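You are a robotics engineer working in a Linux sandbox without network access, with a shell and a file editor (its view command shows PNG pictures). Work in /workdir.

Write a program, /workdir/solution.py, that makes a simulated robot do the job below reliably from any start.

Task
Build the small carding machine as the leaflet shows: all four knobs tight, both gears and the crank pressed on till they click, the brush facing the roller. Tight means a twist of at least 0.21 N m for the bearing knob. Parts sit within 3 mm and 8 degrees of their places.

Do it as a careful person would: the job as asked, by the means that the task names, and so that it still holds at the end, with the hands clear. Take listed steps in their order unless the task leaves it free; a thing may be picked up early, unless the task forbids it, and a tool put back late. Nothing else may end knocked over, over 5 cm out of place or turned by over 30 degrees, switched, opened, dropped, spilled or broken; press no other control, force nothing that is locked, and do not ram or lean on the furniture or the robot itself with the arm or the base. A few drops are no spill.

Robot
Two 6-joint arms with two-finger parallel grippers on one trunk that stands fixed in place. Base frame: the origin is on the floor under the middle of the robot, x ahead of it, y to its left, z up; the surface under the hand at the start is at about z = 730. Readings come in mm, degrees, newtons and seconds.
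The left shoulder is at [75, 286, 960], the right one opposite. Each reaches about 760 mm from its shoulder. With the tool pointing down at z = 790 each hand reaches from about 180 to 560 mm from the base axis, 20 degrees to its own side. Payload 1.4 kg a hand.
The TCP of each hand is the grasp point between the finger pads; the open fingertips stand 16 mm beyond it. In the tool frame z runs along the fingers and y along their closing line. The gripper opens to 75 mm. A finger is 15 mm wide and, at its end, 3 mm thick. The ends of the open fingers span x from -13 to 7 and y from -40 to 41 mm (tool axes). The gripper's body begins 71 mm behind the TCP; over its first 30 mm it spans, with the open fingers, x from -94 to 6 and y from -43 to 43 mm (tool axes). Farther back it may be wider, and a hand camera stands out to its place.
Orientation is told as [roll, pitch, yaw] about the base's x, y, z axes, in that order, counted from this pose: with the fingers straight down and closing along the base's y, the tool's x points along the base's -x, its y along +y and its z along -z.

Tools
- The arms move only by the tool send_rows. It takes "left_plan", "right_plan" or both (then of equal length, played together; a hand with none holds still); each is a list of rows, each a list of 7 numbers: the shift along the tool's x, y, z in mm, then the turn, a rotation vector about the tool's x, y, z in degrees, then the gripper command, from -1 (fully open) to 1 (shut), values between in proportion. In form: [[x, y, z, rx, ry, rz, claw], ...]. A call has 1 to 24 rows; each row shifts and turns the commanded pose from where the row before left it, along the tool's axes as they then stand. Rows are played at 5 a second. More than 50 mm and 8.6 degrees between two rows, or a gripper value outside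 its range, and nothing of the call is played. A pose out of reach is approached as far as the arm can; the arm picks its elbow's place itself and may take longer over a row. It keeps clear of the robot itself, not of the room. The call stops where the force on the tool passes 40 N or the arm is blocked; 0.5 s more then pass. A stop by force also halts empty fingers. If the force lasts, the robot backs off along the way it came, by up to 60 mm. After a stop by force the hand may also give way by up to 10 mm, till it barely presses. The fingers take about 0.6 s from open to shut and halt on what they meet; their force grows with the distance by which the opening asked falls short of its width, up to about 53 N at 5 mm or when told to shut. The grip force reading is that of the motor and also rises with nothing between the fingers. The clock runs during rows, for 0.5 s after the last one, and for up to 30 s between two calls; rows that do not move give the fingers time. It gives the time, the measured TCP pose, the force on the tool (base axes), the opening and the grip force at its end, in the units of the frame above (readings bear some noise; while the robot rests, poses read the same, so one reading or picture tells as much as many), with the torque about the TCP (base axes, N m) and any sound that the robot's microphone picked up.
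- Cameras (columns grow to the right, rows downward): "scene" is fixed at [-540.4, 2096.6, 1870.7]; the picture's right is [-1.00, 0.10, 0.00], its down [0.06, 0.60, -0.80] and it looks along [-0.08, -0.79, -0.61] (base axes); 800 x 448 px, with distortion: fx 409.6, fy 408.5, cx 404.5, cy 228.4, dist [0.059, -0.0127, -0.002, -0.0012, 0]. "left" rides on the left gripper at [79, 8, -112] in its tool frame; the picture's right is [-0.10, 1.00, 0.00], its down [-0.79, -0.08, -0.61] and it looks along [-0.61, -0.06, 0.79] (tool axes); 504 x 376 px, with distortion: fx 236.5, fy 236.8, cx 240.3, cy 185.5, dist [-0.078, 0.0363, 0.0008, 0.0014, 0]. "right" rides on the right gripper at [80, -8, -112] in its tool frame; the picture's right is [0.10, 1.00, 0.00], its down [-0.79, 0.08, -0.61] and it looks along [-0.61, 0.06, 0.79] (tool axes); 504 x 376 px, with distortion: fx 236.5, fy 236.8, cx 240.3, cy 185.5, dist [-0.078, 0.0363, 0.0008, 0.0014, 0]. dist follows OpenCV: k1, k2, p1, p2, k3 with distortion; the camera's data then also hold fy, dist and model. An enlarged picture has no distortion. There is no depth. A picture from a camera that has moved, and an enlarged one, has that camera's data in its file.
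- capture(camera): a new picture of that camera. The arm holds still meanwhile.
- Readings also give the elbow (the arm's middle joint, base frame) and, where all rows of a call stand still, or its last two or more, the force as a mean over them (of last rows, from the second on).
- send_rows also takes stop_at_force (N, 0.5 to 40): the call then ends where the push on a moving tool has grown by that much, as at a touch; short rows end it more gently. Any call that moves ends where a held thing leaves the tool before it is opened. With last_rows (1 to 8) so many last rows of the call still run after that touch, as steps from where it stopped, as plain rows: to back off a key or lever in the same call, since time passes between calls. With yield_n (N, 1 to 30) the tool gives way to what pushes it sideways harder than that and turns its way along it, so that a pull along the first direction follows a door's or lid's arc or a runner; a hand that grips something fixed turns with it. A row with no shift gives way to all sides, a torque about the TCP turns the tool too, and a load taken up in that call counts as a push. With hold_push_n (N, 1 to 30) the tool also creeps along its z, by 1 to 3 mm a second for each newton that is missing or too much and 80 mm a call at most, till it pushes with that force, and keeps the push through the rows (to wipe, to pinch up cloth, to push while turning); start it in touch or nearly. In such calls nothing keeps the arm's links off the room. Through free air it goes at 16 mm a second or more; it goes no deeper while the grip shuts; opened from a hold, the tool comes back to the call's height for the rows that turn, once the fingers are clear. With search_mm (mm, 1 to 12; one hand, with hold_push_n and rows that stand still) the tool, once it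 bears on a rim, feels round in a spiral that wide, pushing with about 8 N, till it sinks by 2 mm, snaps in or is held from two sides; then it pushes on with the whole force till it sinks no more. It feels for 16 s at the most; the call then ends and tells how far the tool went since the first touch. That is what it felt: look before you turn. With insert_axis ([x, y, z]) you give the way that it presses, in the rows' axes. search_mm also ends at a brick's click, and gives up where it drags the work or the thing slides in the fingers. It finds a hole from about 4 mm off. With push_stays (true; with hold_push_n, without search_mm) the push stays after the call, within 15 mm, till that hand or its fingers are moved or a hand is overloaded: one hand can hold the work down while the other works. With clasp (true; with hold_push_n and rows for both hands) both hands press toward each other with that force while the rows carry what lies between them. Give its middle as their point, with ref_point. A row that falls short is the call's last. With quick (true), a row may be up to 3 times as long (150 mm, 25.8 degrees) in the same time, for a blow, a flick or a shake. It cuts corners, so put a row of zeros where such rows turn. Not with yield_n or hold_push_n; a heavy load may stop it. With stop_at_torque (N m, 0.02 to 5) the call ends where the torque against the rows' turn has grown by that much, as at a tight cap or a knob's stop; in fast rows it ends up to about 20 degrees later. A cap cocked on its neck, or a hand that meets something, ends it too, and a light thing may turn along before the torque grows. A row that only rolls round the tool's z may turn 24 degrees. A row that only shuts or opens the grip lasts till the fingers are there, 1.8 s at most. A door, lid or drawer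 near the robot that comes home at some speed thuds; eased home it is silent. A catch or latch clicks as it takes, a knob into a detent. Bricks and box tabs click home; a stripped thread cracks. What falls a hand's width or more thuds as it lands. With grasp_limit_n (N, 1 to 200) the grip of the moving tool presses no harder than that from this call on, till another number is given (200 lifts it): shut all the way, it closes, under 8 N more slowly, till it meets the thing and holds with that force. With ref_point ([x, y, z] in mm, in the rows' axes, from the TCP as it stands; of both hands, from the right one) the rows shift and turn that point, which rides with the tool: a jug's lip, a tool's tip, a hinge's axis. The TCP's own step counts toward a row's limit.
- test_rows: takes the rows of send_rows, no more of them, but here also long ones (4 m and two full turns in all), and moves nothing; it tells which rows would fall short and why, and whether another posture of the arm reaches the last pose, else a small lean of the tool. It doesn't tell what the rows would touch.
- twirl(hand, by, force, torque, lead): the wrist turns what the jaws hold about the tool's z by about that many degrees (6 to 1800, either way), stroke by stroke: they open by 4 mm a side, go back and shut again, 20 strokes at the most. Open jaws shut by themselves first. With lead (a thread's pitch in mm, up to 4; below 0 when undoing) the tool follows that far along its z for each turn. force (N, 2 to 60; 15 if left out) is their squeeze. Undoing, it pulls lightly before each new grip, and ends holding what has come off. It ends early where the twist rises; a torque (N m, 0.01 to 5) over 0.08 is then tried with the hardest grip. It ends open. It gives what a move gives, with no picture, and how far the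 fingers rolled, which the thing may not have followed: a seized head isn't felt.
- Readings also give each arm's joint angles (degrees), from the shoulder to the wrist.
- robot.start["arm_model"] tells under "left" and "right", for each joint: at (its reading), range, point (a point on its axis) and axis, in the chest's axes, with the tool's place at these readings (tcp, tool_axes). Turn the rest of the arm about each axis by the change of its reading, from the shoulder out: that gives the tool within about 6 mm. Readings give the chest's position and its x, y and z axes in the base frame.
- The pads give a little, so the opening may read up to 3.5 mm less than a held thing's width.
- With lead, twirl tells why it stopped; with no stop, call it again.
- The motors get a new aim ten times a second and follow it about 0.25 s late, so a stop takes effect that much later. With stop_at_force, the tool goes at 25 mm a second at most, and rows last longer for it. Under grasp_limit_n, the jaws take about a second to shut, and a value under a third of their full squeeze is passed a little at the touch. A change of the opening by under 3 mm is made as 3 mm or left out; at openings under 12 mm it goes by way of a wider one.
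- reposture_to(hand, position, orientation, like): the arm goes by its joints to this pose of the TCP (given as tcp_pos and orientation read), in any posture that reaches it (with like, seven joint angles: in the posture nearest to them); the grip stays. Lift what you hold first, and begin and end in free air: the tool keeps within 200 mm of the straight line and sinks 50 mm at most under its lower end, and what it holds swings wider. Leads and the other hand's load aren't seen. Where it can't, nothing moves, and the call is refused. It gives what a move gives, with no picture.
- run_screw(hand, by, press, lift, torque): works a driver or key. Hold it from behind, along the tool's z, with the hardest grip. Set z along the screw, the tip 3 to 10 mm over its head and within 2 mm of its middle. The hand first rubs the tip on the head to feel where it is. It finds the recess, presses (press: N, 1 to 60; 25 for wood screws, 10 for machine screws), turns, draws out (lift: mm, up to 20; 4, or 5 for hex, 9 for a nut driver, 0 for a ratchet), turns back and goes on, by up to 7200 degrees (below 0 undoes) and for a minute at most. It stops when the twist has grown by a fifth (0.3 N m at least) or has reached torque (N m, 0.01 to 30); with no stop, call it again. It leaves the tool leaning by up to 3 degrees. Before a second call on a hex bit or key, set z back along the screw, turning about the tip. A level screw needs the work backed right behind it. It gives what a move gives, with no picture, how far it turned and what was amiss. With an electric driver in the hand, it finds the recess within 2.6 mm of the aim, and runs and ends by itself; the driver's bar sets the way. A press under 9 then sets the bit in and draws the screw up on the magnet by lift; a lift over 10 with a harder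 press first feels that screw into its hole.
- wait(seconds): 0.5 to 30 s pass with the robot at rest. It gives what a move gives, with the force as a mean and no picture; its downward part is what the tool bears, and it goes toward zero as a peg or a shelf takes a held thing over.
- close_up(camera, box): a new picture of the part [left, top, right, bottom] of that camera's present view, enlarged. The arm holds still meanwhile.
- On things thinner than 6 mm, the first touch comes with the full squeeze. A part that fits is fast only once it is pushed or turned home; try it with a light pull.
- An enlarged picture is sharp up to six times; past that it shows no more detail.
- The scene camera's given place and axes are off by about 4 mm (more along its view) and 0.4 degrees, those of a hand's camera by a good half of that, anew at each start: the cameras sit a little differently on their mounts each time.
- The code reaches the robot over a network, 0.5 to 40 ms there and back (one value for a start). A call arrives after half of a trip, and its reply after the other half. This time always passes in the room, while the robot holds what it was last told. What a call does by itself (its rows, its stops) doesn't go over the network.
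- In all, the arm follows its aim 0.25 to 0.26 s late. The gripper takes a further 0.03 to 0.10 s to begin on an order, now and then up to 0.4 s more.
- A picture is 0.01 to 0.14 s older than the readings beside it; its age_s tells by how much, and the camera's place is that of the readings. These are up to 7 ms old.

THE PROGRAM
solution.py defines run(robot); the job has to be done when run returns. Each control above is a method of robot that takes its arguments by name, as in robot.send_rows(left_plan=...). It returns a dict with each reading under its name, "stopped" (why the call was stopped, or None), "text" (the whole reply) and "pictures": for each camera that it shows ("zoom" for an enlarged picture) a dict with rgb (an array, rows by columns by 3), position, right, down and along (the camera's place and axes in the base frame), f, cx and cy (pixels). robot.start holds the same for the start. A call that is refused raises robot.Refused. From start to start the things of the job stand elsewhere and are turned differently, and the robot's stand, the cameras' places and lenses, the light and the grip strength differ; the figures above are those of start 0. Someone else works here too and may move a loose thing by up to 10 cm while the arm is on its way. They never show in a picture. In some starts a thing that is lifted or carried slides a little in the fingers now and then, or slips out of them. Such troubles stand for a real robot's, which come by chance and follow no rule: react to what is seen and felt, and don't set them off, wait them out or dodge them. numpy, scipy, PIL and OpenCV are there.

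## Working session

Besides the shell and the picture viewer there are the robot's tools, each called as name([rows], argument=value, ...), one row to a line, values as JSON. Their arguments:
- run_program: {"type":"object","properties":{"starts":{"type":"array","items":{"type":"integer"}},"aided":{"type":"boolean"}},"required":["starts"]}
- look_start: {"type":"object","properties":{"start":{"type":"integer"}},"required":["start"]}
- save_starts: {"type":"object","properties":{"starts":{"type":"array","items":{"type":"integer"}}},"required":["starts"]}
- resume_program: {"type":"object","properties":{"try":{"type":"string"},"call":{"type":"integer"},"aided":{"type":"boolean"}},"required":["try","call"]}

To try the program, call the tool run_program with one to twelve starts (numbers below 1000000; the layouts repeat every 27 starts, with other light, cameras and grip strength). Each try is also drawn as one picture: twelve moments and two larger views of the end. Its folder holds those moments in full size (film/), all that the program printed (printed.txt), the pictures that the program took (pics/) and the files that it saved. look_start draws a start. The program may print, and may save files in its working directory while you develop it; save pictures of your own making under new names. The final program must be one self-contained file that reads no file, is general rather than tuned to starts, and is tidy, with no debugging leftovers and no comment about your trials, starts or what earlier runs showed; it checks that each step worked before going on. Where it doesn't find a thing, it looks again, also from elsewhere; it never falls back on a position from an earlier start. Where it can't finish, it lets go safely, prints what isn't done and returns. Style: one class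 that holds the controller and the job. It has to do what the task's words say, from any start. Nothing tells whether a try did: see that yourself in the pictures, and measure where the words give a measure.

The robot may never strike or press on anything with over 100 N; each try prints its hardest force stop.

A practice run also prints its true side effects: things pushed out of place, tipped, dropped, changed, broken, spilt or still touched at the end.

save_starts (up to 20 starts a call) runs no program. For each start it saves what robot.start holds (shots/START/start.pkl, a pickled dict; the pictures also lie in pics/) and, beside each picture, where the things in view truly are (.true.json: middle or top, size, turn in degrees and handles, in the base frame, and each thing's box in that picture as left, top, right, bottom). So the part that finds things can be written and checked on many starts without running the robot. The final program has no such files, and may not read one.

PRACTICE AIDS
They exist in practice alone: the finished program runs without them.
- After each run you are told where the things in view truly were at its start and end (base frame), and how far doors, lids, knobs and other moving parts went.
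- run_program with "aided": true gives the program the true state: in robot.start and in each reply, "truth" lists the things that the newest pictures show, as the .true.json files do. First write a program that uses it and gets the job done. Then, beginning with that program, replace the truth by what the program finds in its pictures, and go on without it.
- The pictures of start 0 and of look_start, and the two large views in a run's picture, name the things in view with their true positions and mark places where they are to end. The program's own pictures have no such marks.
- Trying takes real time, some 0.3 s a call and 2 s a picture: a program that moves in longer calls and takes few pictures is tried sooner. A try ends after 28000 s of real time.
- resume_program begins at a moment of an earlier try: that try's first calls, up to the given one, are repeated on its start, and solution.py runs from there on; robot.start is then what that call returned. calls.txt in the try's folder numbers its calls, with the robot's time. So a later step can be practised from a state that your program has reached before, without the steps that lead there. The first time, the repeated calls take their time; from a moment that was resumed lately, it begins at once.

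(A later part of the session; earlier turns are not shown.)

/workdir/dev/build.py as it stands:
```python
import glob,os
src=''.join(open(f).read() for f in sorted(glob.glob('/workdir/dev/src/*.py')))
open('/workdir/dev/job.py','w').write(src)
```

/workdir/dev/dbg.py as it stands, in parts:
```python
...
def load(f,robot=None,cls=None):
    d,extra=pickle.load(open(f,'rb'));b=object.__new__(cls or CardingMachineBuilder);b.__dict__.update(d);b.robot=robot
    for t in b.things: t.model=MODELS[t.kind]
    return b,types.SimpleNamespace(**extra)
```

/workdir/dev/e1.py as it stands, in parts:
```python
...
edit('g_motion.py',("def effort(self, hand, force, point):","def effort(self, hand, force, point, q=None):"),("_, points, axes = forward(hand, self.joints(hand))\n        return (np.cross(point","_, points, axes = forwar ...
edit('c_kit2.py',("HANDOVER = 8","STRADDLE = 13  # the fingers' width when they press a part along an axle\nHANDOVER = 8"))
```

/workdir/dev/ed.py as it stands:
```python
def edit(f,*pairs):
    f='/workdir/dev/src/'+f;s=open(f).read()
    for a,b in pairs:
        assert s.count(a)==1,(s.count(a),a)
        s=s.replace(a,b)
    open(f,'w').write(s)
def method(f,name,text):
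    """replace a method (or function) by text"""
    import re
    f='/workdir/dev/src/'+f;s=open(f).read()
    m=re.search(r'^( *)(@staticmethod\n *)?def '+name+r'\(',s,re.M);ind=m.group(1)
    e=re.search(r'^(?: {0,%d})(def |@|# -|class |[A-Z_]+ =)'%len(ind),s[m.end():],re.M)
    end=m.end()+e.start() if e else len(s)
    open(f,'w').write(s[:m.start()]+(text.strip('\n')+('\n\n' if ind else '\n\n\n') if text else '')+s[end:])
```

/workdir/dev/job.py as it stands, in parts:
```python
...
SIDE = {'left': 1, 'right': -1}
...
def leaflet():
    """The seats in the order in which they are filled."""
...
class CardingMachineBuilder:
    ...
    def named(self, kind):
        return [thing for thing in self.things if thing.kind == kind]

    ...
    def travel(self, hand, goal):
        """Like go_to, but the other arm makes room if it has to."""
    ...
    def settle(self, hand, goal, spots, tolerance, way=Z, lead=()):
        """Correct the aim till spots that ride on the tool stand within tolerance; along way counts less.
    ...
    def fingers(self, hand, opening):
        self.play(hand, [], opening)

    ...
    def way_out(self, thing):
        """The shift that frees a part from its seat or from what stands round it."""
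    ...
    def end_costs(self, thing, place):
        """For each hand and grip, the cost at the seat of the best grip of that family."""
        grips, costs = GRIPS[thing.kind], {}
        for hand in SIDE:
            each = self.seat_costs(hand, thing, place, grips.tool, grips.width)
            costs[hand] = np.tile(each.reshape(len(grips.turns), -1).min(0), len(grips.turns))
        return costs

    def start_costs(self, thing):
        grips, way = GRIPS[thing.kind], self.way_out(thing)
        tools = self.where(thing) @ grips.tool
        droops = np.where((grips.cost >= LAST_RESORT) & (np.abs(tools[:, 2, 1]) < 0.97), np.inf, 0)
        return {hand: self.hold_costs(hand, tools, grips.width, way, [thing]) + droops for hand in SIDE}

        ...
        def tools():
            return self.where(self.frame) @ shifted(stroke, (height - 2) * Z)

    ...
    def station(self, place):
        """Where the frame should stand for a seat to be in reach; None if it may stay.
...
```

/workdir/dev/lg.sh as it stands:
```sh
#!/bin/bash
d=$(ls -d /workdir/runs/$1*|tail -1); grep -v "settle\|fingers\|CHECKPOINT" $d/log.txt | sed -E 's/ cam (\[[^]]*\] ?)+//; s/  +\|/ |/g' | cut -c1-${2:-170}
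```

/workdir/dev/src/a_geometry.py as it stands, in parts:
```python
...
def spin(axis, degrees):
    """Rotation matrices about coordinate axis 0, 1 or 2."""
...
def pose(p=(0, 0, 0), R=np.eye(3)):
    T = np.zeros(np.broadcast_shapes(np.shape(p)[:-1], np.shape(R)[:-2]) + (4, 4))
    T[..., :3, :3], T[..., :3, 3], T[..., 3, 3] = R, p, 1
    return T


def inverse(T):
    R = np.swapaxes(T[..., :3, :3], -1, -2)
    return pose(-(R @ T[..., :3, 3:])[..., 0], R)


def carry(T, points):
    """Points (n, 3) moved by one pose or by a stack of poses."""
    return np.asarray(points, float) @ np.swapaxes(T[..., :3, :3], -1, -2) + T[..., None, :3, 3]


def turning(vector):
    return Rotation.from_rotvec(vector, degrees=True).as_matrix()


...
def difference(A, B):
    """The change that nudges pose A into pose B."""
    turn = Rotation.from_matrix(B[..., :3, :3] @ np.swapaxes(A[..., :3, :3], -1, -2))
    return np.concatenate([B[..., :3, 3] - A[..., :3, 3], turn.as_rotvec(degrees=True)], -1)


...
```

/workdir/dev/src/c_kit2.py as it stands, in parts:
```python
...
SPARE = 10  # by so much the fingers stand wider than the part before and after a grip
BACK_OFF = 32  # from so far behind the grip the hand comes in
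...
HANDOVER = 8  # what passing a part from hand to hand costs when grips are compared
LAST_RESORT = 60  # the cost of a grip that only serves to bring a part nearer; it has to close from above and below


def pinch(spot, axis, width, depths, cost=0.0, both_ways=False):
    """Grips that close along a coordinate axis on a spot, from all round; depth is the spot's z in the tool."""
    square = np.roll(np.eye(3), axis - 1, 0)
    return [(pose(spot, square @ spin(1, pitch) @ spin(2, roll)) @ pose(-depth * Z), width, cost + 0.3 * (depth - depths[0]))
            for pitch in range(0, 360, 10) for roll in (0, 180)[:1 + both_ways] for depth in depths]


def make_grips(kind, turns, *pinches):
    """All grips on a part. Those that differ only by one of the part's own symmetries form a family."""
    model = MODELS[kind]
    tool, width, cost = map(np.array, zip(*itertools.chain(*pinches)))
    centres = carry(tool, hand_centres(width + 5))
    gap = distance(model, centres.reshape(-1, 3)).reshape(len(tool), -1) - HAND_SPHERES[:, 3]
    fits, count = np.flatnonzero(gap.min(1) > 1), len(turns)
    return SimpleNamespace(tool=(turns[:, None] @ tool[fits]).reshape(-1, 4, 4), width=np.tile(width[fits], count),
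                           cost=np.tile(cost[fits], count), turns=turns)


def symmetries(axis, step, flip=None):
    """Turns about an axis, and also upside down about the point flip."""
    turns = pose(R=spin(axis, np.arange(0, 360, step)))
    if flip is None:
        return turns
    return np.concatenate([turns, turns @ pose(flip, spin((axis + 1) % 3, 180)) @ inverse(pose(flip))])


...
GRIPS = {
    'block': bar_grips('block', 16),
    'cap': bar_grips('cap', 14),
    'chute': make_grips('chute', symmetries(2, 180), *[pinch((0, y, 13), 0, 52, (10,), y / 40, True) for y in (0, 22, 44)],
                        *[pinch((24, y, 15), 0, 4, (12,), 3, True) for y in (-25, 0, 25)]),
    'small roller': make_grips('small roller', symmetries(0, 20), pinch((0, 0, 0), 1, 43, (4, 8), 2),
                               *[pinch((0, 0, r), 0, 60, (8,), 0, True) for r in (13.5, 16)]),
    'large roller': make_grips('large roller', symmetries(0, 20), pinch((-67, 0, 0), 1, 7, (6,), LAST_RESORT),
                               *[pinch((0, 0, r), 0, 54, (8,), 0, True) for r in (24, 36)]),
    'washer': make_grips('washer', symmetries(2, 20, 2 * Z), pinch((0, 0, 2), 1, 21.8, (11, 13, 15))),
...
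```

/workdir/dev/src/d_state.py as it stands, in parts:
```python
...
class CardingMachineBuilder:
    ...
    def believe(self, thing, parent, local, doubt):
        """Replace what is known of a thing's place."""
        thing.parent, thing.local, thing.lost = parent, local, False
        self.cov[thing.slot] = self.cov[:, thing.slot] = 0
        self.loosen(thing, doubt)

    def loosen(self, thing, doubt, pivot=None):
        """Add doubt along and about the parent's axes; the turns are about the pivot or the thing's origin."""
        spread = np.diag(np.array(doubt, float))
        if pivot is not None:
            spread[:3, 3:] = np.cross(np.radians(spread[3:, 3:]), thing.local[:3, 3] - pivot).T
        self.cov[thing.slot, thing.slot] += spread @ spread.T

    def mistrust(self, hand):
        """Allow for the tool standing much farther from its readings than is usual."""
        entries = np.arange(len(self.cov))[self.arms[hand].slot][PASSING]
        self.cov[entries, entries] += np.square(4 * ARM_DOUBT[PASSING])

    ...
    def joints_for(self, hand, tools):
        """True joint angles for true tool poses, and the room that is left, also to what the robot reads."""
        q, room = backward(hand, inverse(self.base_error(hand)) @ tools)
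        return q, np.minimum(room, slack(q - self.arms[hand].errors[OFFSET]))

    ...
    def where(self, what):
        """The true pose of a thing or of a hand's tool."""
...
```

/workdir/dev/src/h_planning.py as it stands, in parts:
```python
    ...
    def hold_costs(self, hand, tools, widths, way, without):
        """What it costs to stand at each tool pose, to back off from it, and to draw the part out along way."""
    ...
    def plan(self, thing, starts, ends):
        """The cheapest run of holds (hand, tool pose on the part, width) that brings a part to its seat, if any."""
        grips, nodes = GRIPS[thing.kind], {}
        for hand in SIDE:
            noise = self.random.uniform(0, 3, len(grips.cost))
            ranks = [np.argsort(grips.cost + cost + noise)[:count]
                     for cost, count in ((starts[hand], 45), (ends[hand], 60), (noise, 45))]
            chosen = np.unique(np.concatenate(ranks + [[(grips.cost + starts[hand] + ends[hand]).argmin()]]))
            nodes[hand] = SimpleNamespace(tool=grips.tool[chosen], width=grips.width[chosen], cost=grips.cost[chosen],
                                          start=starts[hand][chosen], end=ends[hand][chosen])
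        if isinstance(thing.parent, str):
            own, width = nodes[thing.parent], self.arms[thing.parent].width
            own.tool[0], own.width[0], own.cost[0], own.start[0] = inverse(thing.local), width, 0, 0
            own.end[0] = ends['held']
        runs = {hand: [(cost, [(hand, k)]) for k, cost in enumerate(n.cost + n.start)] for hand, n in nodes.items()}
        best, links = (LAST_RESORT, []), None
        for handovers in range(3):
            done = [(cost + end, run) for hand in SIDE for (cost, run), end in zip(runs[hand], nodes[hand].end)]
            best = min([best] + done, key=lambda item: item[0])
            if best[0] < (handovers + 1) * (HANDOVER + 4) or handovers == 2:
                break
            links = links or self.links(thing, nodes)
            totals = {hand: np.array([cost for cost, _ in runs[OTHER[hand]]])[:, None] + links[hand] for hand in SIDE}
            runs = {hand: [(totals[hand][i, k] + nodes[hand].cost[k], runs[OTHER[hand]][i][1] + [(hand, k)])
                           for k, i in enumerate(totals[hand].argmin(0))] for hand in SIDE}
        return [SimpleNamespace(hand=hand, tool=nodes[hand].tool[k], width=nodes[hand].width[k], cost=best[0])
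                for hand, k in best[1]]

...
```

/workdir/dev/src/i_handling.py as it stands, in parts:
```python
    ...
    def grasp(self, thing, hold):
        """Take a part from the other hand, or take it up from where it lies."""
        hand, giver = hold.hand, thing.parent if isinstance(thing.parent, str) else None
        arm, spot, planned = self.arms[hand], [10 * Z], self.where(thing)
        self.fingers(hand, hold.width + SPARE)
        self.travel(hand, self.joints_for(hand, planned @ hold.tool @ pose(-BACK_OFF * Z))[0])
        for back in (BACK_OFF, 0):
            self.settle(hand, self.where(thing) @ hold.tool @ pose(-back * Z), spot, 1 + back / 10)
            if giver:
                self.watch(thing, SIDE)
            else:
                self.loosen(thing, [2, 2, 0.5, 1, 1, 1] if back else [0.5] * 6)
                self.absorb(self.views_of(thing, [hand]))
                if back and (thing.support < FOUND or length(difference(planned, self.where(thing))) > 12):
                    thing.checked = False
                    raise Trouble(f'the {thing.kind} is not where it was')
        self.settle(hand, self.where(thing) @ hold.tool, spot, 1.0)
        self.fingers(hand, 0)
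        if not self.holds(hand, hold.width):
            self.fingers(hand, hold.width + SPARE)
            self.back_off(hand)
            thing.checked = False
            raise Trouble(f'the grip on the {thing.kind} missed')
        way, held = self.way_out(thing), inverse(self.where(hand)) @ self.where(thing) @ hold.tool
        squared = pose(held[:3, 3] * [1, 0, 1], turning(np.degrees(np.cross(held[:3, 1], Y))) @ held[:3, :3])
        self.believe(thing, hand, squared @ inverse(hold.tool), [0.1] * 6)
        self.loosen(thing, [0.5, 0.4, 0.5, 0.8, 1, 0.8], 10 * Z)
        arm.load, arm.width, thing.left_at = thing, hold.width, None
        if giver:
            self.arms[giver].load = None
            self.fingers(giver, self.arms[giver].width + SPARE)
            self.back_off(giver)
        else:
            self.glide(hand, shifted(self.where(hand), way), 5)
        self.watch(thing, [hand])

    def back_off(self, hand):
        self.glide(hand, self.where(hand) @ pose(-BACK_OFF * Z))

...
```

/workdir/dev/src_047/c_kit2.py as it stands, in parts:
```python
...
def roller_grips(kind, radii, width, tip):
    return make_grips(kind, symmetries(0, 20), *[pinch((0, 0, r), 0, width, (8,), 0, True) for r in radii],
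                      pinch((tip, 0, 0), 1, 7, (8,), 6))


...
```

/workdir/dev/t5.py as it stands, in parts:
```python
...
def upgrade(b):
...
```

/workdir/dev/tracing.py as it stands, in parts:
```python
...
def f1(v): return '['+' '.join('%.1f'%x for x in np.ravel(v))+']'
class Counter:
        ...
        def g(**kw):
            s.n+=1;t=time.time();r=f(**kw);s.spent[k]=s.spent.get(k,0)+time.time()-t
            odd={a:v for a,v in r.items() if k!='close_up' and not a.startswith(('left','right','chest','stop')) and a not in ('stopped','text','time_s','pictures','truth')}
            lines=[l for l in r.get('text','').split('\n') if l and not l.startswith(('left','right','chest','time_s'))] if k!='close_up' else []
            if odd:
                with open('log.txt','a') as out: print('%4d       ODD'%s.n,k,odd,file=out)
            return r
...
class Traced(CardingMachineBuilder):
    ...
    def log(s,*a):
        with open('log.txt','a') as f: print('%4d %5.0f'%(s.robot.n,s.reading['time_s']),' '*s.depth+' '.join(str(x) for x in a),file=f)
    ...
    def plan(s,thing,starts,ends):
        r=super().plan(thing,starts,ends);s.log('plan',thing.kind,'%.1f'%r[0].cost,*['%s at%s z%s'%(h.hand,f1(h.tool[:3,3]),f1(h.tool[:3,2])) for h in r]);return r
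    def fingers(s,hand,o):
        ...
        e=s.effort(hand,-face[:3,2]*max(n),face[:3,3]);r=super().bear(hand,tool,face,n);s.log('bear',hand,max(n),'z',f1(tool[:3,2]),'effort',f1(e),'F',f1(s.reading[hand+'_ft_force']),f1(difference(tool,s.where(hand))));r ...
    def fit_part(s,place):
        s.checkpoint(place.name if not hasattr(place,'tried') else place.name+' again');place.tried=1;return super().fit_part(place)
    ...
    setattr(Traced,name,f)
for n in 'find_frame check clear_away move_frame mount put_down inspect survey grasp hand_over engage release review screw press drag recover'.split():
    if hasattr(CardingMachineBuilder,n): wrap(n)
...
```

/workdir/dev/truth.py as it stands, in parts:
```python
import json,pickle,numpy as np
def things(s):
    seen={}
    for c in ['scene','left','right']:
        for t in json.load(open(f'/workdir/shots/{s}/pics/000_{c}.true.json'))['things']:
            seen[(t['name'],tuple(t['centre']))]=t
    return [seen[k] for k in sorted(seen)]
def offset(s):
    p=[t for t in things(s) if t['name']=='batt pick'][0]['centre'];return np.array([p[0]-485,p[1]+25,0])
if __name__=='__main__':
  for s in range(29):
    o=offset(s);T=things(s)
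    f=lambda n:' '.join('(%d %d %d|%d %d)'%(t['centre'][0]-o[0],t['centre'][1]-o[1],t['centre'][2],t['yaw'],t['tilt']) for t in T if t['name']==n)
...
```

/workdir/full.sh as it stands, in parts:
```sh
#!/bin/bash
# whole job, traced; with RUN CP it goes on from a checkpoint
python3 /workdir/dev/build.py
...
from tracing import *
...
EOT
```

```bash
cd /workdir/dev && python3 - <<'EOF'
from ed import *
s=open('tracing.py').read()
s=s.replace("""s.log('plan',thing.kind,'%.1f'%r[0].cost,""","""s.log('plan',thing.kind,'%.1f'%r[0].cost if r else 'NONE',""")
s=s.replace("press drag recover'","press drag recover relocate'")
s=s.replace("""    def fit_part(s,place):""","""    def mistrust(s,hand):
        s.log('mistrust',hand);super().mistrust(hand)
    def stud_grip(s,stud,way):
        r=super().stud_grip(stud,way);s.log('stud',f1(stud),'way',f1(way),r[0],'at',f1(r[1][:3,3]),'z',f1(r[1][:3,2]),'y',f1(r[1][:3,1]));return r
    def trace(s,hand,tools,efforts=0.0,**o):
        r=super().trace(hand,tools,efforts,**o)
        if sys._getframe(1).f_code.co_name=='drag': s.log('drawn; left',f1(difference(s.where(hand),tools[-1])),'effort',f1(np.atleast_2d(efforts)[-1]),'F',f1(s.reading[hand+'_ft_force']))
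        return r
    def fit_part(s,place):""")
open('tracing.py','w').write(s)
EOF
cat > t15.py <<'EOF'
from t5 import *
for s in (5,0,20,19,18):
    b,x=load(f'/workdir/dev/st/found{s}.pkl');upgrade(b);b.seats=leaflet()
    t=b.named('large roller')[0];g=GRIPS[t.kind]
    print(s,'roller',b.where(t)[:3,3])
    for stage in (0,1):
        if stage: b.frame.local=inverse(b.where(b.bench))@b.station(b.seats[0])
        st=b.start_costs(t);ends=b.end_costs(t,b.seats[3]);print(' way',b.way_out(t),{h:(np.where(g.cost<60,st[h],np.inf).min().round(1),np.where(g.cost>=60,st[h],np.inf).min().round(1),ends[h].min().round(1)) for h in SIDE})
    print([ (u.kind,carry(u.local,[u.model.centre])[0].round()) for u in b.things if u.kind in LOOSE and not u.lost])
EOF
OMP_NUM_THREADS=1 python3 t15.py
```

```text
5 roller [582.31 327.04 799.07]
 way [ 0.  0. 15.] {'left': (np.float64(inf), np.float64(inf), np.float64(0.6)), 'right': (np.float64(inf), np.float64(inf), np.float64(0.7))}
 way [ 0.  0. 15.] {'left': (np.float64(inf), np.float64(inf), np.float64(0.5)), 'right': (np.float64(inf), np.float64(inf), np.float64(0.6))}
[('chute', array([-55., 105.,  10.])), ('brush', array([  1., -31.,  19.])), ('block', array([-29., 438.,  13.])), ('block', array([-145.,  339.,   12.])), ('cap', array([   4., -358.,    6.])), ('cap', array([  68., -393.,    6.])), ('knob', array([-136.,   20.,   17.])), ('knob', array([   6., -168.,   17.])), ('knob', array([-20., 247.,  17.])), ('knob', array([-128.,  133.,   17.]))]
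0 roller [622.12 250.   800.45]
 way [ 0.  0. 15.] {'left': (np.float64(inf), np.float64(9.9), np.float64(1.0)), 'right': (np.float64(inf), np.float64(inf), np.float64(0.8))}
 way [ 0.  0. 15.] {'left': (np.float64(inf), np.float64(9.9), np.float64(0.9)), 'right': (np.float64(inf), np.float64(inf), np.float64(0.6))}
[('chute', array([-156.,  278.,   11.])), ('brush', array([-81.,  50.,  27.])), ('block', array([ 66., 359.,  10.])), ('block', array([ 79., 464.,   1.])), ('cap', array([ -38., -342.,    5.])), ('cap', array([ -35., -447.,    2.])), ('knob', array([ -13., -174.,   17.])), ('knob', array([-176., -111.,    7.])), ('knob', array([-180.,  122.,    8.]))]
20 roller [633.04 268.73 798.85]
 way [ 0.  0. 15.] {'left': (np.float64(inf), np.float64(8.5), np.float64(0.9)), 'right': (np.float64(inf), np.float64(34.2), np.float64(0.8))}
 way [ 0.  0. 15.] {'left': (np.float64(inf), np.float64(8.5), np.float64(0.8)), 'right': (np.float64(inf), np.float64(inf), np.float64(0.6))}
[('chute', array([-55., 105.,  10.])), ('brush', array([ -14., -152.,   27.])), ('block', array([  5., 358.,  10.])), ('block', array([ 74., 438.,  12.])), ('cap', array([  -4., -361.,    8.])), ('cap', array([  77., -460.,   -2.])), ('knob', array([ 7., 60., 17.])), ('knob', array([-128.,  228.,   17.])), ('knob', array([-158.,   -4.,   17.])), ('knob', array([-174.,  147.,    7.]))]
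19 roller [576.64 432.42 799.63]
 way [ 0.  0. 15.] {'left': (np.float64(6.0), np.float64(16.4), np.float64(0.5)), 'right': (np.float64(inf), np.float64(inf), np.float64(1.0))}
 way [ 0.  0. 15.] {'left': (np.float64(5.8), np.float64(inf), np.float64(0.5)), 'right': (np.float64(inf), np.float64(inf), np.float64(0.8))}
[('chute', array([-55., 105.,  10.])), ('brush', array([-54., -68.,  18.])), ('block', array([  5., 358.,  11.])), ('block', array([ 96., 401.,  11.])), ('cap', array([   4., -359.,    6.])), ('cap', array([  87., -420.,    5.])), ('knob', array([-15.,  10.,  17.])), ('knob', array([-107.,  287.,   17.])), ('knob', array([-100.,  229.,   17.])), ('knob', array([ -16., -196.,   17.]))]
18 roller [667.21 391.56 799.84]
 way [ 0.  0. 15.] {'left': (np.float64(inf), np.float64(11.8), np.float64(0.9)), 'right': (np.float64(inf), np.float64(inf), np.float64(1.2))}
 way [ 0.  0. 15.] {'left': (np.float64(inf), np.float64(inf), np.float64(0.8)), 'right': (np.float64(inf), np.float64(inf), np.float64(1.2))}
[('chute', array([-62., 133.,   9.])), ('brush', array([-103.,  -43.,   19.])), ('block', array([  6., 357.,  10.])), ('block', array([-44., 415.,   6.])), ('cap', array([   4., -358.,    5.])), ('cap', array([ -39., -453.,    2.])), ('knob', array([-28., -75.,  13.])), ('knob', array([-142.,  251.,   17.])), ('knob', array([-173., -349.,    8.])), ('knob', array([-176.,   98.,    7.]))]
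```

```bash
cd /workdir/dev && cat > /tmp/e2.py <<'EOF'
from ed import *
edit('c_kit2.py',
 ("LAST_RESORT = 60  # the cost of a grip that only serves to bring a part nearer; it has to close from above and below\n",
  "TOO_COSTLY = 60  # from this cost on, a part is rather laid down nearer first\nLEANS = np.array([0, -8, 8, -16, 16, -24, 24])  # a distant part is taken askew, and rights itself between the fingers\n"),
 ("""symmetries(0, 20), pinch((-67, 0, 0), 1, 7, (6,), LAST_RESORT),
                               *[""","""symmetries(0, 20), *["""),
 ("def make_grips(",'''def askew(tools, lean):
    """Tool poses leaned toward one finger, about the middle of the pads."""
    return tools @ pose(8 * Z, spin(0, lean)) @ pose(-8 * Z)


def make_grips('''))
method('h_planning.py','start_costs','''    def lean_costs(self, hand, thing, tools, widths, leans):
        """Costs (lean, grip) of taking a part up from where it lies."""
        tools, way = self.where(thing) @ tools, self.way_out(thing)
        return np.array([self.hold_costs(hand, askew(tools, lean), widths + abs(lean) / 3, way, [thing]) + abs(lean) / 2
                         for lean in leans])

    def start_costs(self, thing):
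        """For each hand and grip, the cost of taking a part up; askew, if there is no good square grip."""
        grips = GRIPS[thing.kind]
        for leans in (LEANS[:1], LEANS):
            costs = {hand: self.lean_costs(hand, thing, grips.tool, grips.width, leans).min(0) for hand in SIDE}
            if min((grips.cost + cost).min() for cost in costs.values()) < 10:
                break
        return costs
''')
edit('h_planning.py',("(LAST_RESORT, [])","(TOO_COSTLY, [])"))
edit('i_handling.py',
("""        arm, spot, planned = self.arms[hand], [10 * Z], self.where(thing)
        self.fingers(hand, hold.width + SPARE)
        self.travel(hand, self.joints_for(hand, planned @ hold.tool @ pose(-BACK_OFF * Z))[0])
        for back in (BACK_OFF, 0):
            self.settle(hand, self.where(thing) @ hold.tool @ pose(-back * Z), spot, 1 + back / 10)
""","""        arm, spot, planned = self.arms[hand], [10 * Z], self.where(thing)
        lean = 0 if giver else LEANS[self.lean_costs(hand, thing, hold.tool[None], np.array([hold.width]), LEANS).argmin()]
        tool, wide = askew(hold.tool, lean), hold.width + SPARE + abs(lean) / 3
        self.fingers(hand, wide)
        self.travel(hand, self.joints_for(hand, planned @ tool @ pose(-BACK_OFF * Z))[0])
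        for back in (BACK_OFF, 0):
            self.settle(hand, self.where(thing) @ tool @ pose(-back * Z), spot, 1 + back / 10)
"""),
("""        self.settle(hand, self.where(thing) @ hold.tool, spot, 1.0)
""","""        self.settle(hand, self.where(thing) @ tool, spot, 1.0)
"""),
("""            self.fingers(hand, hold.width + SPARE)
            self.back_off(hand)
""","""            self.fingers(hand, wide)
            self.back_off(hand)
"""),
("""        squared = pose(held[:3, 3] * [1, 0, 1], turning(np.degrees(np.cross(held[:3, 1], Y))) @ held[:3, :3])
        self.believe(thing, hand, squared @ inverse(hold.tool), [0.1] * 6)
        self.loosen(thing, [0.5, 0.4, 0.5, 0.8, 1, 0.8], 10 * Z)
""","""        squared = pose(held[:3, 3] * [1, 0, 1], turning(np.degrees(np.cross(held[:3, 1], Y))) @ held[:3, :3])
        self.believe(thing, hand, squared @ inverse(hold.tool), [0.1] * 6)
        self.loosen(thing, [0.5, 0.4, 0.5 + abs(lean) / 5, 0.8, 1, 0.8], 10 * Z)
"""))
EOF
PYTHONPATH=/workdir/dev python3 /tmp/e2.py && python3 build.py && export OMP_NUM_THREADS=1; (python3 t5.py "[0,5,18,8,13]" > /tmp/a.txt 2>&1 & python3 t5.py "[19,20,2,6]" > /tmp/b.txt 2>&1; wait); cat /tmp/a.txt /tmp/b.txt
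```

```text
0 [0. 0.] <brush l102 r10> fc:L4 fb:L7 nb:LRL26 lr:L11 sr:RL14 fc:RL21 nc:RL20 <brush,knob l76 r21> flw:L6 frw:R6 nlw:L4 nrw:R4 flk:L2/l105 frk:R2/r90 nlk:R2/l120 | near right knob none lg:L2 sg:R2 crank:LR16 pick:L2 brush:LR16 15s
5 [-50. 100.] <chute,brush,knob l82 l28> fc:LRL26 fb:L4 nb:L3 lr:L6 sr:RL13 fc:RL20 nc:RL17 <brush,knob r55 r7> flw:L5 frw:R5 nlw:L3 nrw:R3 flk:L1/l120 frk:R2/r105 nlk:L1/l180 nrk:LRL28/r135 lg:L1 sg:R2 crank:RL14 pick:L1 brush:!!s 19s
18 [ 50. 150.] <chute l111 r19> fc:L5 fb:L12 nb:LRL23 lr:L16 sr:RL19 fc:RL23 nc:RL18 < l86 r46> flw:L7 frw:R10 nlw:L5 nrw:R6 flk:L2/l90 frk:L3/r45 nlk:L1/l120 nrk:LR22/r90 lg:L21 sg:R2 crank:RL14 pick:L2 brush:!!e 18s
8 [0. 0.] <chute,brush l98 r15> fc:RL30 fb:L12 nb:L8 lr:L11 sr:RL13 fc:RL22 nc:RL21 <brush l71 r16> flw:L6 frw:R6 nlw:L4 nrw:R3 flk:L2/l105 frk:R2/r105 nlk:L1/l120 nrk:LRL24/r150 lg:L2 sg:R2 crank:RL13 pick:L2 brush:LR20 17s
Traceback (most recent call last):
  File "/workdir/dev/t5.py", line 41, in <module>
    for s in eval(sys.argv[1]): do(s)
                                ~~^^^
  File "/workdir/dev/t5.py", line 13, in do
    b,x=load(f'/workdir/dev/st/found{s}.pkl');upgrade(b);b.seats=leaflet();out=f'{s} {offset(s)[:2]}';t0=time.time()
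        ~~~~^^^^^^^^^^^^^^^^^^^^^^^^^^^^^^^^^
  File "/workdir/dev/dbg.py", line 25, in load
    d,extra=pickle.load(open(f,'rb'));b=object.__new__(cls or CardingMachineBuilder);b.__dict__.update(d);b.robot=robot
                        ~~~~^^^^^^^^
FileNotFoundError: [Errno 2] No such file or directory: '/workdir/dev/st/found13.pkl'
19 [-50. 200.] <chute,knob l77 l27> fc:L7 fb:L4 nb:L3 lr:LRL25 sr:RL13 fc:L16 nc:RL16 <knob r51 r6> flw:L5 frw:R6 nlw:L2 nrw:L3 flk:L1/l120 frk:L2/l105 nlk:L1/l195 nrk:!!s/l150 lg:L1 sg:L2 crank:RL12 pick:L1 brush:LRL24 20s
20 [ 0. 50.] <chute,knob l102 r13> fc:RL25 fb:L7 nb:L4 lr:L12 sr:RL13 fc:RL21 nc:RL18 <brush,knob l75 r19> flw:L6 frw:R6 nlw:L4 nrw:R4 flk:L2/l105 frk:R2/r90 nlk:L1/l135 nrk:L6/r135 lg:L2 sg:R2 crank:RL14 pick:L2 brush:LR20 16s
2 [0. 0.] <chute l102 r11> fc:!!s fb:LRL25 nb:!!s lr:L11 sr:RL13 fc:RL22 nc:RL24 < l75 r20> flw:L6 frw:R6 nlw:R6 nrw:!!s flk:L2/l105 frk:R2/r90 nlk:L1/l120 nrk:R2/r120 lg:L2 sg:R2 crank:RL13 pick:L2 brush:LR19 21s
6 [-100.  150.] fc:L4 fb:L9 nb:L3 lr:L2 sr:L10 fc:RL23 nc:RL16 flw:L3 frw:R4 nlw:L2 nrw:R3 flk:L1/l135 frk:R2/r120 nlk:L1/l210 nrk:L2/l135 lg:L1 sg:L2 crank:RL12 pick:L1 brush:!!s 15s
```

```bash
cd /workdir && ./full.sh && cat solution.py
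```

```text
import sys;sys.path.insert(0,'/workdir/dev')
from tracing import *
def run(robot):
    cp=None
    b=begin(robot,cp)
    if cp: b.prepare=lambda:None
    try: b.build()
    except Exception as e: b.log(''.join(traceback.format_exc().splitlines(True)[-9:]));print('CRASH',repr(e))
    b.checkpoint('last')
```

run_program(starts=[0,3,5,12])

```text
start 0: the program ran to its end; ended at 938 s after 749 calls; force stops 3, the hardest at 40 N; side effects: sampler frame is still touched; sampler tray is still touched; sampler large is still touched; picture: runs/048_start0/film.png
truly, at the start (base frame, mm): feed chute middle [385.0, 249.0, 749.0], turned -92.0 degrees; bearing block middle [606.0, 329.0, 747.0], turned -8.0 degrees; bearing cap middle [502.0, -372.0, 746.0], turned 3.0 degrees; brass washer middle [410.0, -120.0, 749.0], turned -90.0 degrees; brass washer middle [410.0, -170.0, 749.0], turned -90.0 degrees; bearing block middle [620.0, 430.0, 739.0], turned 0.0 degrees; bearing cap middle [505.0, -477.0, 744.0], turned 173.0 degrees; brass washer middle [410.0, -220.0, 749.0], turned -90.0 degrees; brass washer middle [410.0, -270.0, 749.0], turned -90.0 degrees; large carding roller middle [617.0, 227.0, 798.0], turned -90.0 degrees; small carding roller middle [624.0, -293.0, 768.0], turned -90.0 degrees; packer brush middle [459.0, 21.0, 766.0], turned 46.0 degrees; batt pick middle [485.0, -25.0, 793.0], turned -90.0 degrees; bearing knob middle [512.0, 207.0, 755.0], turned -162.0 degrees; bearing knob middle [360.0, 92.0, 746.0], turned 125.0 degrees; bearing knob middle [364.0, -141.0, 746.0], turned 175.0 degrees
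truly, at the end (base frame, mm): feed chute middle [532.0, 71.0, 798.0], turned 111.0 degrees; bearing block middle [616.0, -27.0, 813.0], turned -67.0 degrees; bearing cap middle [503.0, -372.0, 746.0], turned 3.0 degrees; brass washer middle [411.0, -120.0, 749.0], turned -90.0 degrees; brass washer middle [411.0, -170.0, 749.0], turned -90.0 degrees; bearing block middle [540.0, -58.0, 813.0], turned -67.0 degrees; bearing cap middle [505.0, -478.0, 744.0], turned 173.0 degrees; brass washer middle [411.0, -220.0, 749.0], turned -90.0 degrees; brass washer middle [411.0, -270.0, 749.0], turned -90.0 degrees; large carding roller middle [585.0, -80.0, 864.0], turned -67.0 degrees; small carding roller middle [624.0, -293.0, 768.0], turned -90.0 degrees; packer brush middle [440.0, 371.0, 766.0], turned -78.0 degrees; batt pick middle [486.0, -25.0, 793.0], turned -90.0 degrees; bearing knob middle [512.0, 207.0, 755.0], turned -162.0 degrees; bearing knob middle [360.0, 92.0, 746.0], turned 125.0 degrees; bearing knob middle [364.0, -141.0, 746.0], turned 175.0 degrees
feed chute: the left arm was stopped on its way
large roller: the grip on the large roller missed
large roller: the grip on the large roller missed
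large roller: the grip on the large roller missed
large roller: a move of the left arm was refused: row 1 steps farther than a row can; nothing moved
large roller: the left hand was stopped
large roller: a move of the left arm was refused: row 1 steps farther than a row can; nothing moved
Stopped: the large roller could not be fitted.
Not done: large roller, small roller, far cap, near cap, far left washer, far right washer, near left washer, near right washer, far left knob, far right knob, near left knob, near right knob, large gear, small gear, crank, pick, brush

start 3: the program ran to its end; ended at 1879 s after 1288 calls; force stops 0; side effects: none; picture: runs/048_start3/film.png
truly, at the start (base frame, mm): feed chute middle [335.0, 125.0, 749.0], turned -90.0 degrees; bearing block middle [516.0, 392.0, 747.0], turned 7.0 degrees; bearing cap middle [395.0, -338.0, 746.0], turned 0.0 degrees; brass washer middle [260.0, -70.0, 749.0], turned -90.0 degrees; brass washer middle [260.0, -120.0, 749.0], turned -90.0 degrees; bearing block middle [371.0, 486.0, 738.0], turned 0.0 degrees; bearing cap middle [405.0, -428.0, 744.0], turned -170.0 degrees; brass washer middle [260.0, -170.0, 749.0], turned -90.0 degrees; brass washer middle [260.0, -220.0, 749.0], turned -90.0 degrees; large carding roller middle [467.0, 278.0, 798.0], turned -90.0 degrees; small carding roller middle [474.0, -242.0, 768.0], turned -90.0 degrees; packer brush middle [362.0, -33.0, 758.0], turned 78.0 degrees; batt pick middle [335.0, 25.0, 793.0], turned -90.0 degrees; bearing knob middle [260.0, 276.0, 755.0], turned -180.0 degrees; bearing knob middle [396.0, 53.0, 755.0], turned 8.0 degrees; bearing knob middle [227.0, 107.0, 755.0], turned -114.0 degrees
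truly, at the end (base frame, mm): feed chute middle [486.0, 128.0, 797.0], turned -90.0 degrees; bearing block middle [526.0, 6.0, 813.0], turned -90.0 degrees; bearing cap middle [446.0, 6.0, 828.0], turned 90.0 degrees; brass washer middle [526.0, 114.0, 837.0], turned -91.0 degrees; brass washer middle [525.0, -102.0, 837.0], turned -111.0 degrees; bearing block middle [445.0, 6.0, 813.0], turned -90.0 degrees; bearing cap middle [526.0, 6.0, 828.0], turned -90.0 degrees; brass washer middle [447.0, 113.0, 837.0], turned 150.0 degrees; brass washer middle [446.0, -102.0, 837.0], turned -20.0 degrees; large carding roller middle [474.0, -35.0, 821.0], turned -90.0 degrees; small carding roller middle [480.0, 46.0, 821.0], turned -90.0 degrees; packer brush middle [362.0, -10.0, 756.0], turned -73.0 degrees; batt pick middle [336.0, 25.0, 793.0], turned -90.0 degrees; bearing knob middle [446.0, -102.0, 855.0], turned 111.0 degrees; bearing knob middle [526.0, -103.0, 855.0], turned 2.0 degrees; bearing knob middle [526.0, 113.0, 855.0], turned 60.0 degrees
far cap: the cap is not where it was
crank: no place to pass the crank on
crank: the left hand was stopped
crank: the crank is not seen in the fingers
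crank: the grip on the crank missed
crank: the crank is not where it was
crank: the grip on the crank missed
Stopped: the crank could not be fitted.
Not done: crank, pick, brush

start 5: the program ran to its end; ended at 787 s after 545 calls; force stops 0; side effects: none; picture: runs/048_start5/film.png
truly, at the start (base frame, mm): feed chute middle [435.0, 175.0, 749.0], turned -90.0 degrees; bearing block middle [345.0, 410.0, 747.0], turned 93.0 degrees; bearing cap middle [495.0, -288.0, 746.0], turned 0.0 degrees; brass washer middle [360.0, -20.0, 749.0], turned -90.0 degrees; brass washer middle [360.0, -70.0, 749.0], turned -90.0 degrees; bearing block middle [462.0, 509.0, 747.0], turned -125.0 degrees; bearing cap middle [559.0, -323.0, 746.0], turned 179.0 degrees; brass washer middle [360.0, -120.0, 749.0], turned -90.0 degrees; brass washer middle [360.0, -170.0, 749.0], turned -90.0 degrees; large carding roller middle [567.0, 327.0, 798.0], turned -90.0 degrees; small carding roller middle [574.0, -193.0, 768.0], turned -90.0 degrees; packer brush middle [491.0, 40.0, 758.0], turned 6.0 degrees; batt pick middle [435.0, 75.0, 793.0], turned -90.0 degrees; bearing knob middle [362.0, 203.0, 755.0], turned -139.0 degrees; bearing knob middle [496.0, -98.0, 755.0], turned 155.0 degrees; bearing knob middle [354.0, 90.0, 755.0], turned 149.0 degrees
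truly, at the end (base frame, mm): feed chute middle [505.0, 176.0, 797.0], turned 102.0 degrees; bearing block middle [490.0, 48.0, 813.0], turned -78.0 degrees; bearing cap middle [495.0, -288.0, 746.0], turned 0.0 degrees; brass washer middle [360.0, -20.0, 749.0], turned -90.0 degrees; brass washer middle [360.0, -70.0, 749.0], turned -90.0 degrees; bearing block middle [569.0, 65.0, 813.0], turned 102.0 degrees; bearing cap middle [559.0, -323.0, 746.0], turned 179.0 degrees; brass washer middle [360.0, -120.0, 749.0], turned -90.0 degrees; brass washer middle [360.0, -170.0, 749.0], turned -90.0 degrees; large carding roller middle [526.0, 15.0, 821.0], turned -78.0 degrees; small carding roller middle [573.0, -192.0, 768.0], turned 90.0 degrees; packer brush middle [408.0, 5.0, 758.0], turned 23.0 degrees; batt pick middle [435.0, 76.0, 793.0], turned -90.0 degrees; bearing knob middle [362.0, 203.0, 755.0], turned -139.0 degrees; bearing knob middle [421.0, -342.0, 755.0], turned 143.0 degrees; bearing knob middle [354.0, 90.0, 755.0], turned 150.0 degrees
feed chute: there is no free spot for the chute
feed chute: there is no clear way for the left arm
feed chute: there is no clear way for the left arm
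small roller: the grip on the small roller missed
small roller: the grip on the small roller missed
small roller: the grip on the small roller missed
small roller: the grip on the small roller missed
small roller: the grip on the small roller missed
small roller: the grip on the small roller missed
Stopped: the small roller could not be fitted.
Not done: small roller, far cap, near cap, far left washer, far right washer, near left washer, near right washer, far left knob, far right knob, near left knob, near right knob, large gear, small gear, crank, pick, brush

start 12: the program ran to its end; ended at 534 s after 369 calls; force stops 0; side effects: none; picture: runs/048_start12/film.png
truly, at the start (base frame, mm): feed chute middle [303.0, 212.0, 749.0], turned -44.0 degrees; bearing block middle [445.0, 478.0, 747.0], turned 0.0 degrees; bearing cap middle [445.0, -238.0, 746.0], turned 0.0 degrees; brass washer middle [310.0, 30.0, 749.0], turned -90.0 degrees; brass washer middle [310.0, -20.0, 749.0], turned -90.0 degrees; bearing block middle [445.0, 526.0, 747.0], turned 0.0 degrees; bearing cap middle [489.0, -337.0, 744.0], turned -28.0 degrees; brass washer middle [310.0, -70.0, 749.0], turned -90.0 degrees; brass washer middle [310.0, -120.0, 749.0], turned -90.0 degrees; large carding roller middle [517.0, 377.0, 798.0], turned -90.0 degrees; small carding roller middle [524.0, -143.0, 768.0], turned -90.0 degrees; packer brush middle [389.0, 66.0, 763.0], turned 140.0 degrees; batt pick middle [385.0, 125.0, 793.0], turned -90.0 degrees; bearing knob middle [280.0, 427.0, 755.0], turned -65.0 degrees; bearing knob middle [333.0, 440.0, 755.0], turned 15.0 degrees; bearing knob middle [449.0, 277.0, 755.0], turned -39.0 degrees
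truly, at the end (base frame, mm): feed chute middle [531.0, 236.0, 797.0], turned 87.0 degrees; bearing block middle [486.0, 117.0, 813.0], turned -93.0 degrees; bearing cap middle [445.0, -238.0, 746.0], turned 0.0 degrees; brass washer middle [310.0, 30.0, 749.0], turned -90.0 degrees; brass washer middle [310.0, -20.0, 749.0], turned -90.0 degrees; bearing block middle [566.0, 114.0, 813.0], turned -92.0 degrees; bearing cap middle [489.0, -337.0, 744.0], turned -28.0 degrees; brass washer middle [310.0, -70.0, 749.0], turned -90.0 degrees; brass washer middle [310.0, -120.0, 749.0], turned -90.0 degrees; large carding roller middle [511.0, 75.0, 821.0], turned -92.0 degrees; small carding roller middle [516.0, -142.0, 768.0], turned -90.0 degrees; packer brush middle [389.0, 66.0, 763.0], turned 140.0 degrees; batt pick middle [385.0, 125.0, 793.0], turned -90.0 degrees; bearing knob middle [280.0, 427.0, 755.0], turned -65.0 degrees; bearing knob middle [333.0, 440.0, 755.0], turned 15.0 degrees; bearing knob middle [449.0, 277.0, 755.0], turned -39.0 degrees
small roller: the left arm was stopped on its way
small roller: the grip on the small roller missed
small roller: the grip on the small roller missed
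small roller: the grip on the small roller missed
small roller: the grip on the small roller missed
small roller: the grip on the small roller missed
Stopped: the small roller could not be fitted.
Not done: small roller, far cap, near cap, far left washer, far right washer, near left washer, near right washer, far left knob, far right knob, near left knob, near right knob, large gear, small gear, crank, pick, brush
```

```bash
cd /workdir; dev/lg.sh 048_start12 200 | tail -45; grep "fingers" runs/048_start12/log.txt | tail -12
```

```text
 285   400  > inspect small roller
 287   406   look#67 r| frame 0.00/0 | small roller 0.62/138 [-1.3 -0.4 1.3 0.3 0.8 -0.3]
 289   408   look#68 r| frame 0.00/0 | small roller 0.59/159 [-0.2 0.0 0.6 -0.7 -0.0 0.1]
 289   408   find small roller True 0.63 [616.1 -293.3 768.2] up [0.0 1.0 -0.1]
 289   408  offset short [-46.3 -47.1] entry 6 aside [286.8 285.3]
 289   408  plan small roller 8.7 left at[-2.7 -6.5 3.8] z[0.3 0.8 -0.5]
 289   408  > grasp small roller
 296   423   look#69 l| frame 0.44/38 | small roller 0.88/75 [0.2 -0.5 -0.3 -2.3 -0.6 -0.1]
 300   426   look#70 l| frame 0.19/40 | small roller 0.89/74 [-0.2 -0.1 -0.0 -1.7 0.2 -0.0]
 309   436   TROUBLE the grip on the small roller missed
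 309   436  > recover
 311   441   > find_frame
 313   444    look#71 l| frame 0.95/284 | small roller 0.64/8 [0.1 0.1 -0.0 -0.9 -0.0 0.2]
 315   447    look#72 r| frame 0.90/371 | small roller 0.00/0 [0.0 -0.0 -0.0 0.0 -0.0 0.0]
 315   447    frame at [-3.8 2.3 -0.0 -0.0 -0.2 -1.3]
 315   447  real 399 {'close_up': 41, 'send_rows': 205}
 315   447  > inspect small roller
 317   455   look#73 r| frame 0.00/0 | small roller 0.69/146 [-0.4 0.5 0.4 -0.4 0.0 0.0]
 319   457   look#74 r| frame 0.00/0 | small roller 0.68/159 [0.0 0.0 -0.1 -0.7 0.1 -0.0]
 319   457   find small roller True 0.67 [615.9 -293.2 767.9] up [0.0 0.3 -1.0]
 319   457  offset short [-47.4 -47.6] entry 6 aside [287.0 285.4]
 319   457  plan small roller 9.4 left at[-2.7 -6.5 -3.8] z[0.3 0.8 0.5]
 319   457  > grasp small roller
 324   465   look#75 l| frame 0.32/68 | small roller 0.84/69 [0.4 -0.2 0.1 -0.9 0.0 -0.3]
 332   472   look#76 l| frame 0.29/61 | small roller 0.87/72 [0.5 0.2 0.3 -3.0 0.2 -0.3]
 342   482   TROUBLE the grip on the small roller missed
 342   482  > recover
 345   492   > find_frame
 347   494    look#77 l| frame 0.94/287 | small roller 0.67/8 [-0.1 -0.1 -0.0 0.1 0.1 -0.2]
 349   498    look#78 r| frame 0.88/379 | small roller 0.00/0 [-0.0 0.0 0.0 -0.0 0.0 0.0]
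 349   498    frame at [-8.0 8.3 -0.1 -0.0 -0.2 -2.2]
 349   498  real 440 {'close_up': 44, 'send_rows': 233}
 349   498  > inspect small roller
 351   506   look#79 r| frame 0.00/0 | small roller 0.61/146 [-0.7 0.1 0.2 0.4 -0.0 0.2]
 353   508   look#80 r| frame 0.00/0 | small roller 0.68/132 [0.0 0.1 -0.1 -0.9 -0.0 0.2]
 353   508   find small roller True 0.67 [615.8 -293.0 768.1] up [-0.0 -1.0 0.2]
 353   508  offset short [-47.0 -47.5] entry 6 aside [293.3 290.6]
 353   508  plan small roller 9.4 left at[-2.7 6.5 -3.8] z[0.3 -0.8 0.5]
 353   508  > grasp small roller
 358   515   look#81 l| frame 0.22/19 | small roller 0.86/68 [0.4 -0.7 -0.2 -1.4 -0.3 0.0]
 361   518   look#82 l| frame 0.19/34 | small roller 0.85/72 [-0.3 0.0 0.1 -1.6 0.2 -0.2]
 366   524   TROUBLE the grip on the small roller missed
 366   524  TROUBLE the small roller could not be fitted
 366   524 > clear_away
 369   534 real 458 {'close_up': 45, 'send_rows': 247}
 233   320   fingers left 53 -> 52.9
 252   339   fingers left 0 -> 48.2
 253   340   fingers left 53 -> 53.1
 290   411   fingers left 53 -> 53.1
 307   433   fingers left 0 -> 48.0
 308   434   fingers left 53 -> 53.1
 320   460   fingers left 53 -> 53.1
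 340   479   fingers left 0 -> 48.0
 341   480   fingers left 53 -> 52.8
 354   510   fingers left 53 -> 53.1
 364   521   fingers left 0 -> 48.0
 365   522   fingers left 53 -> 53.1
```

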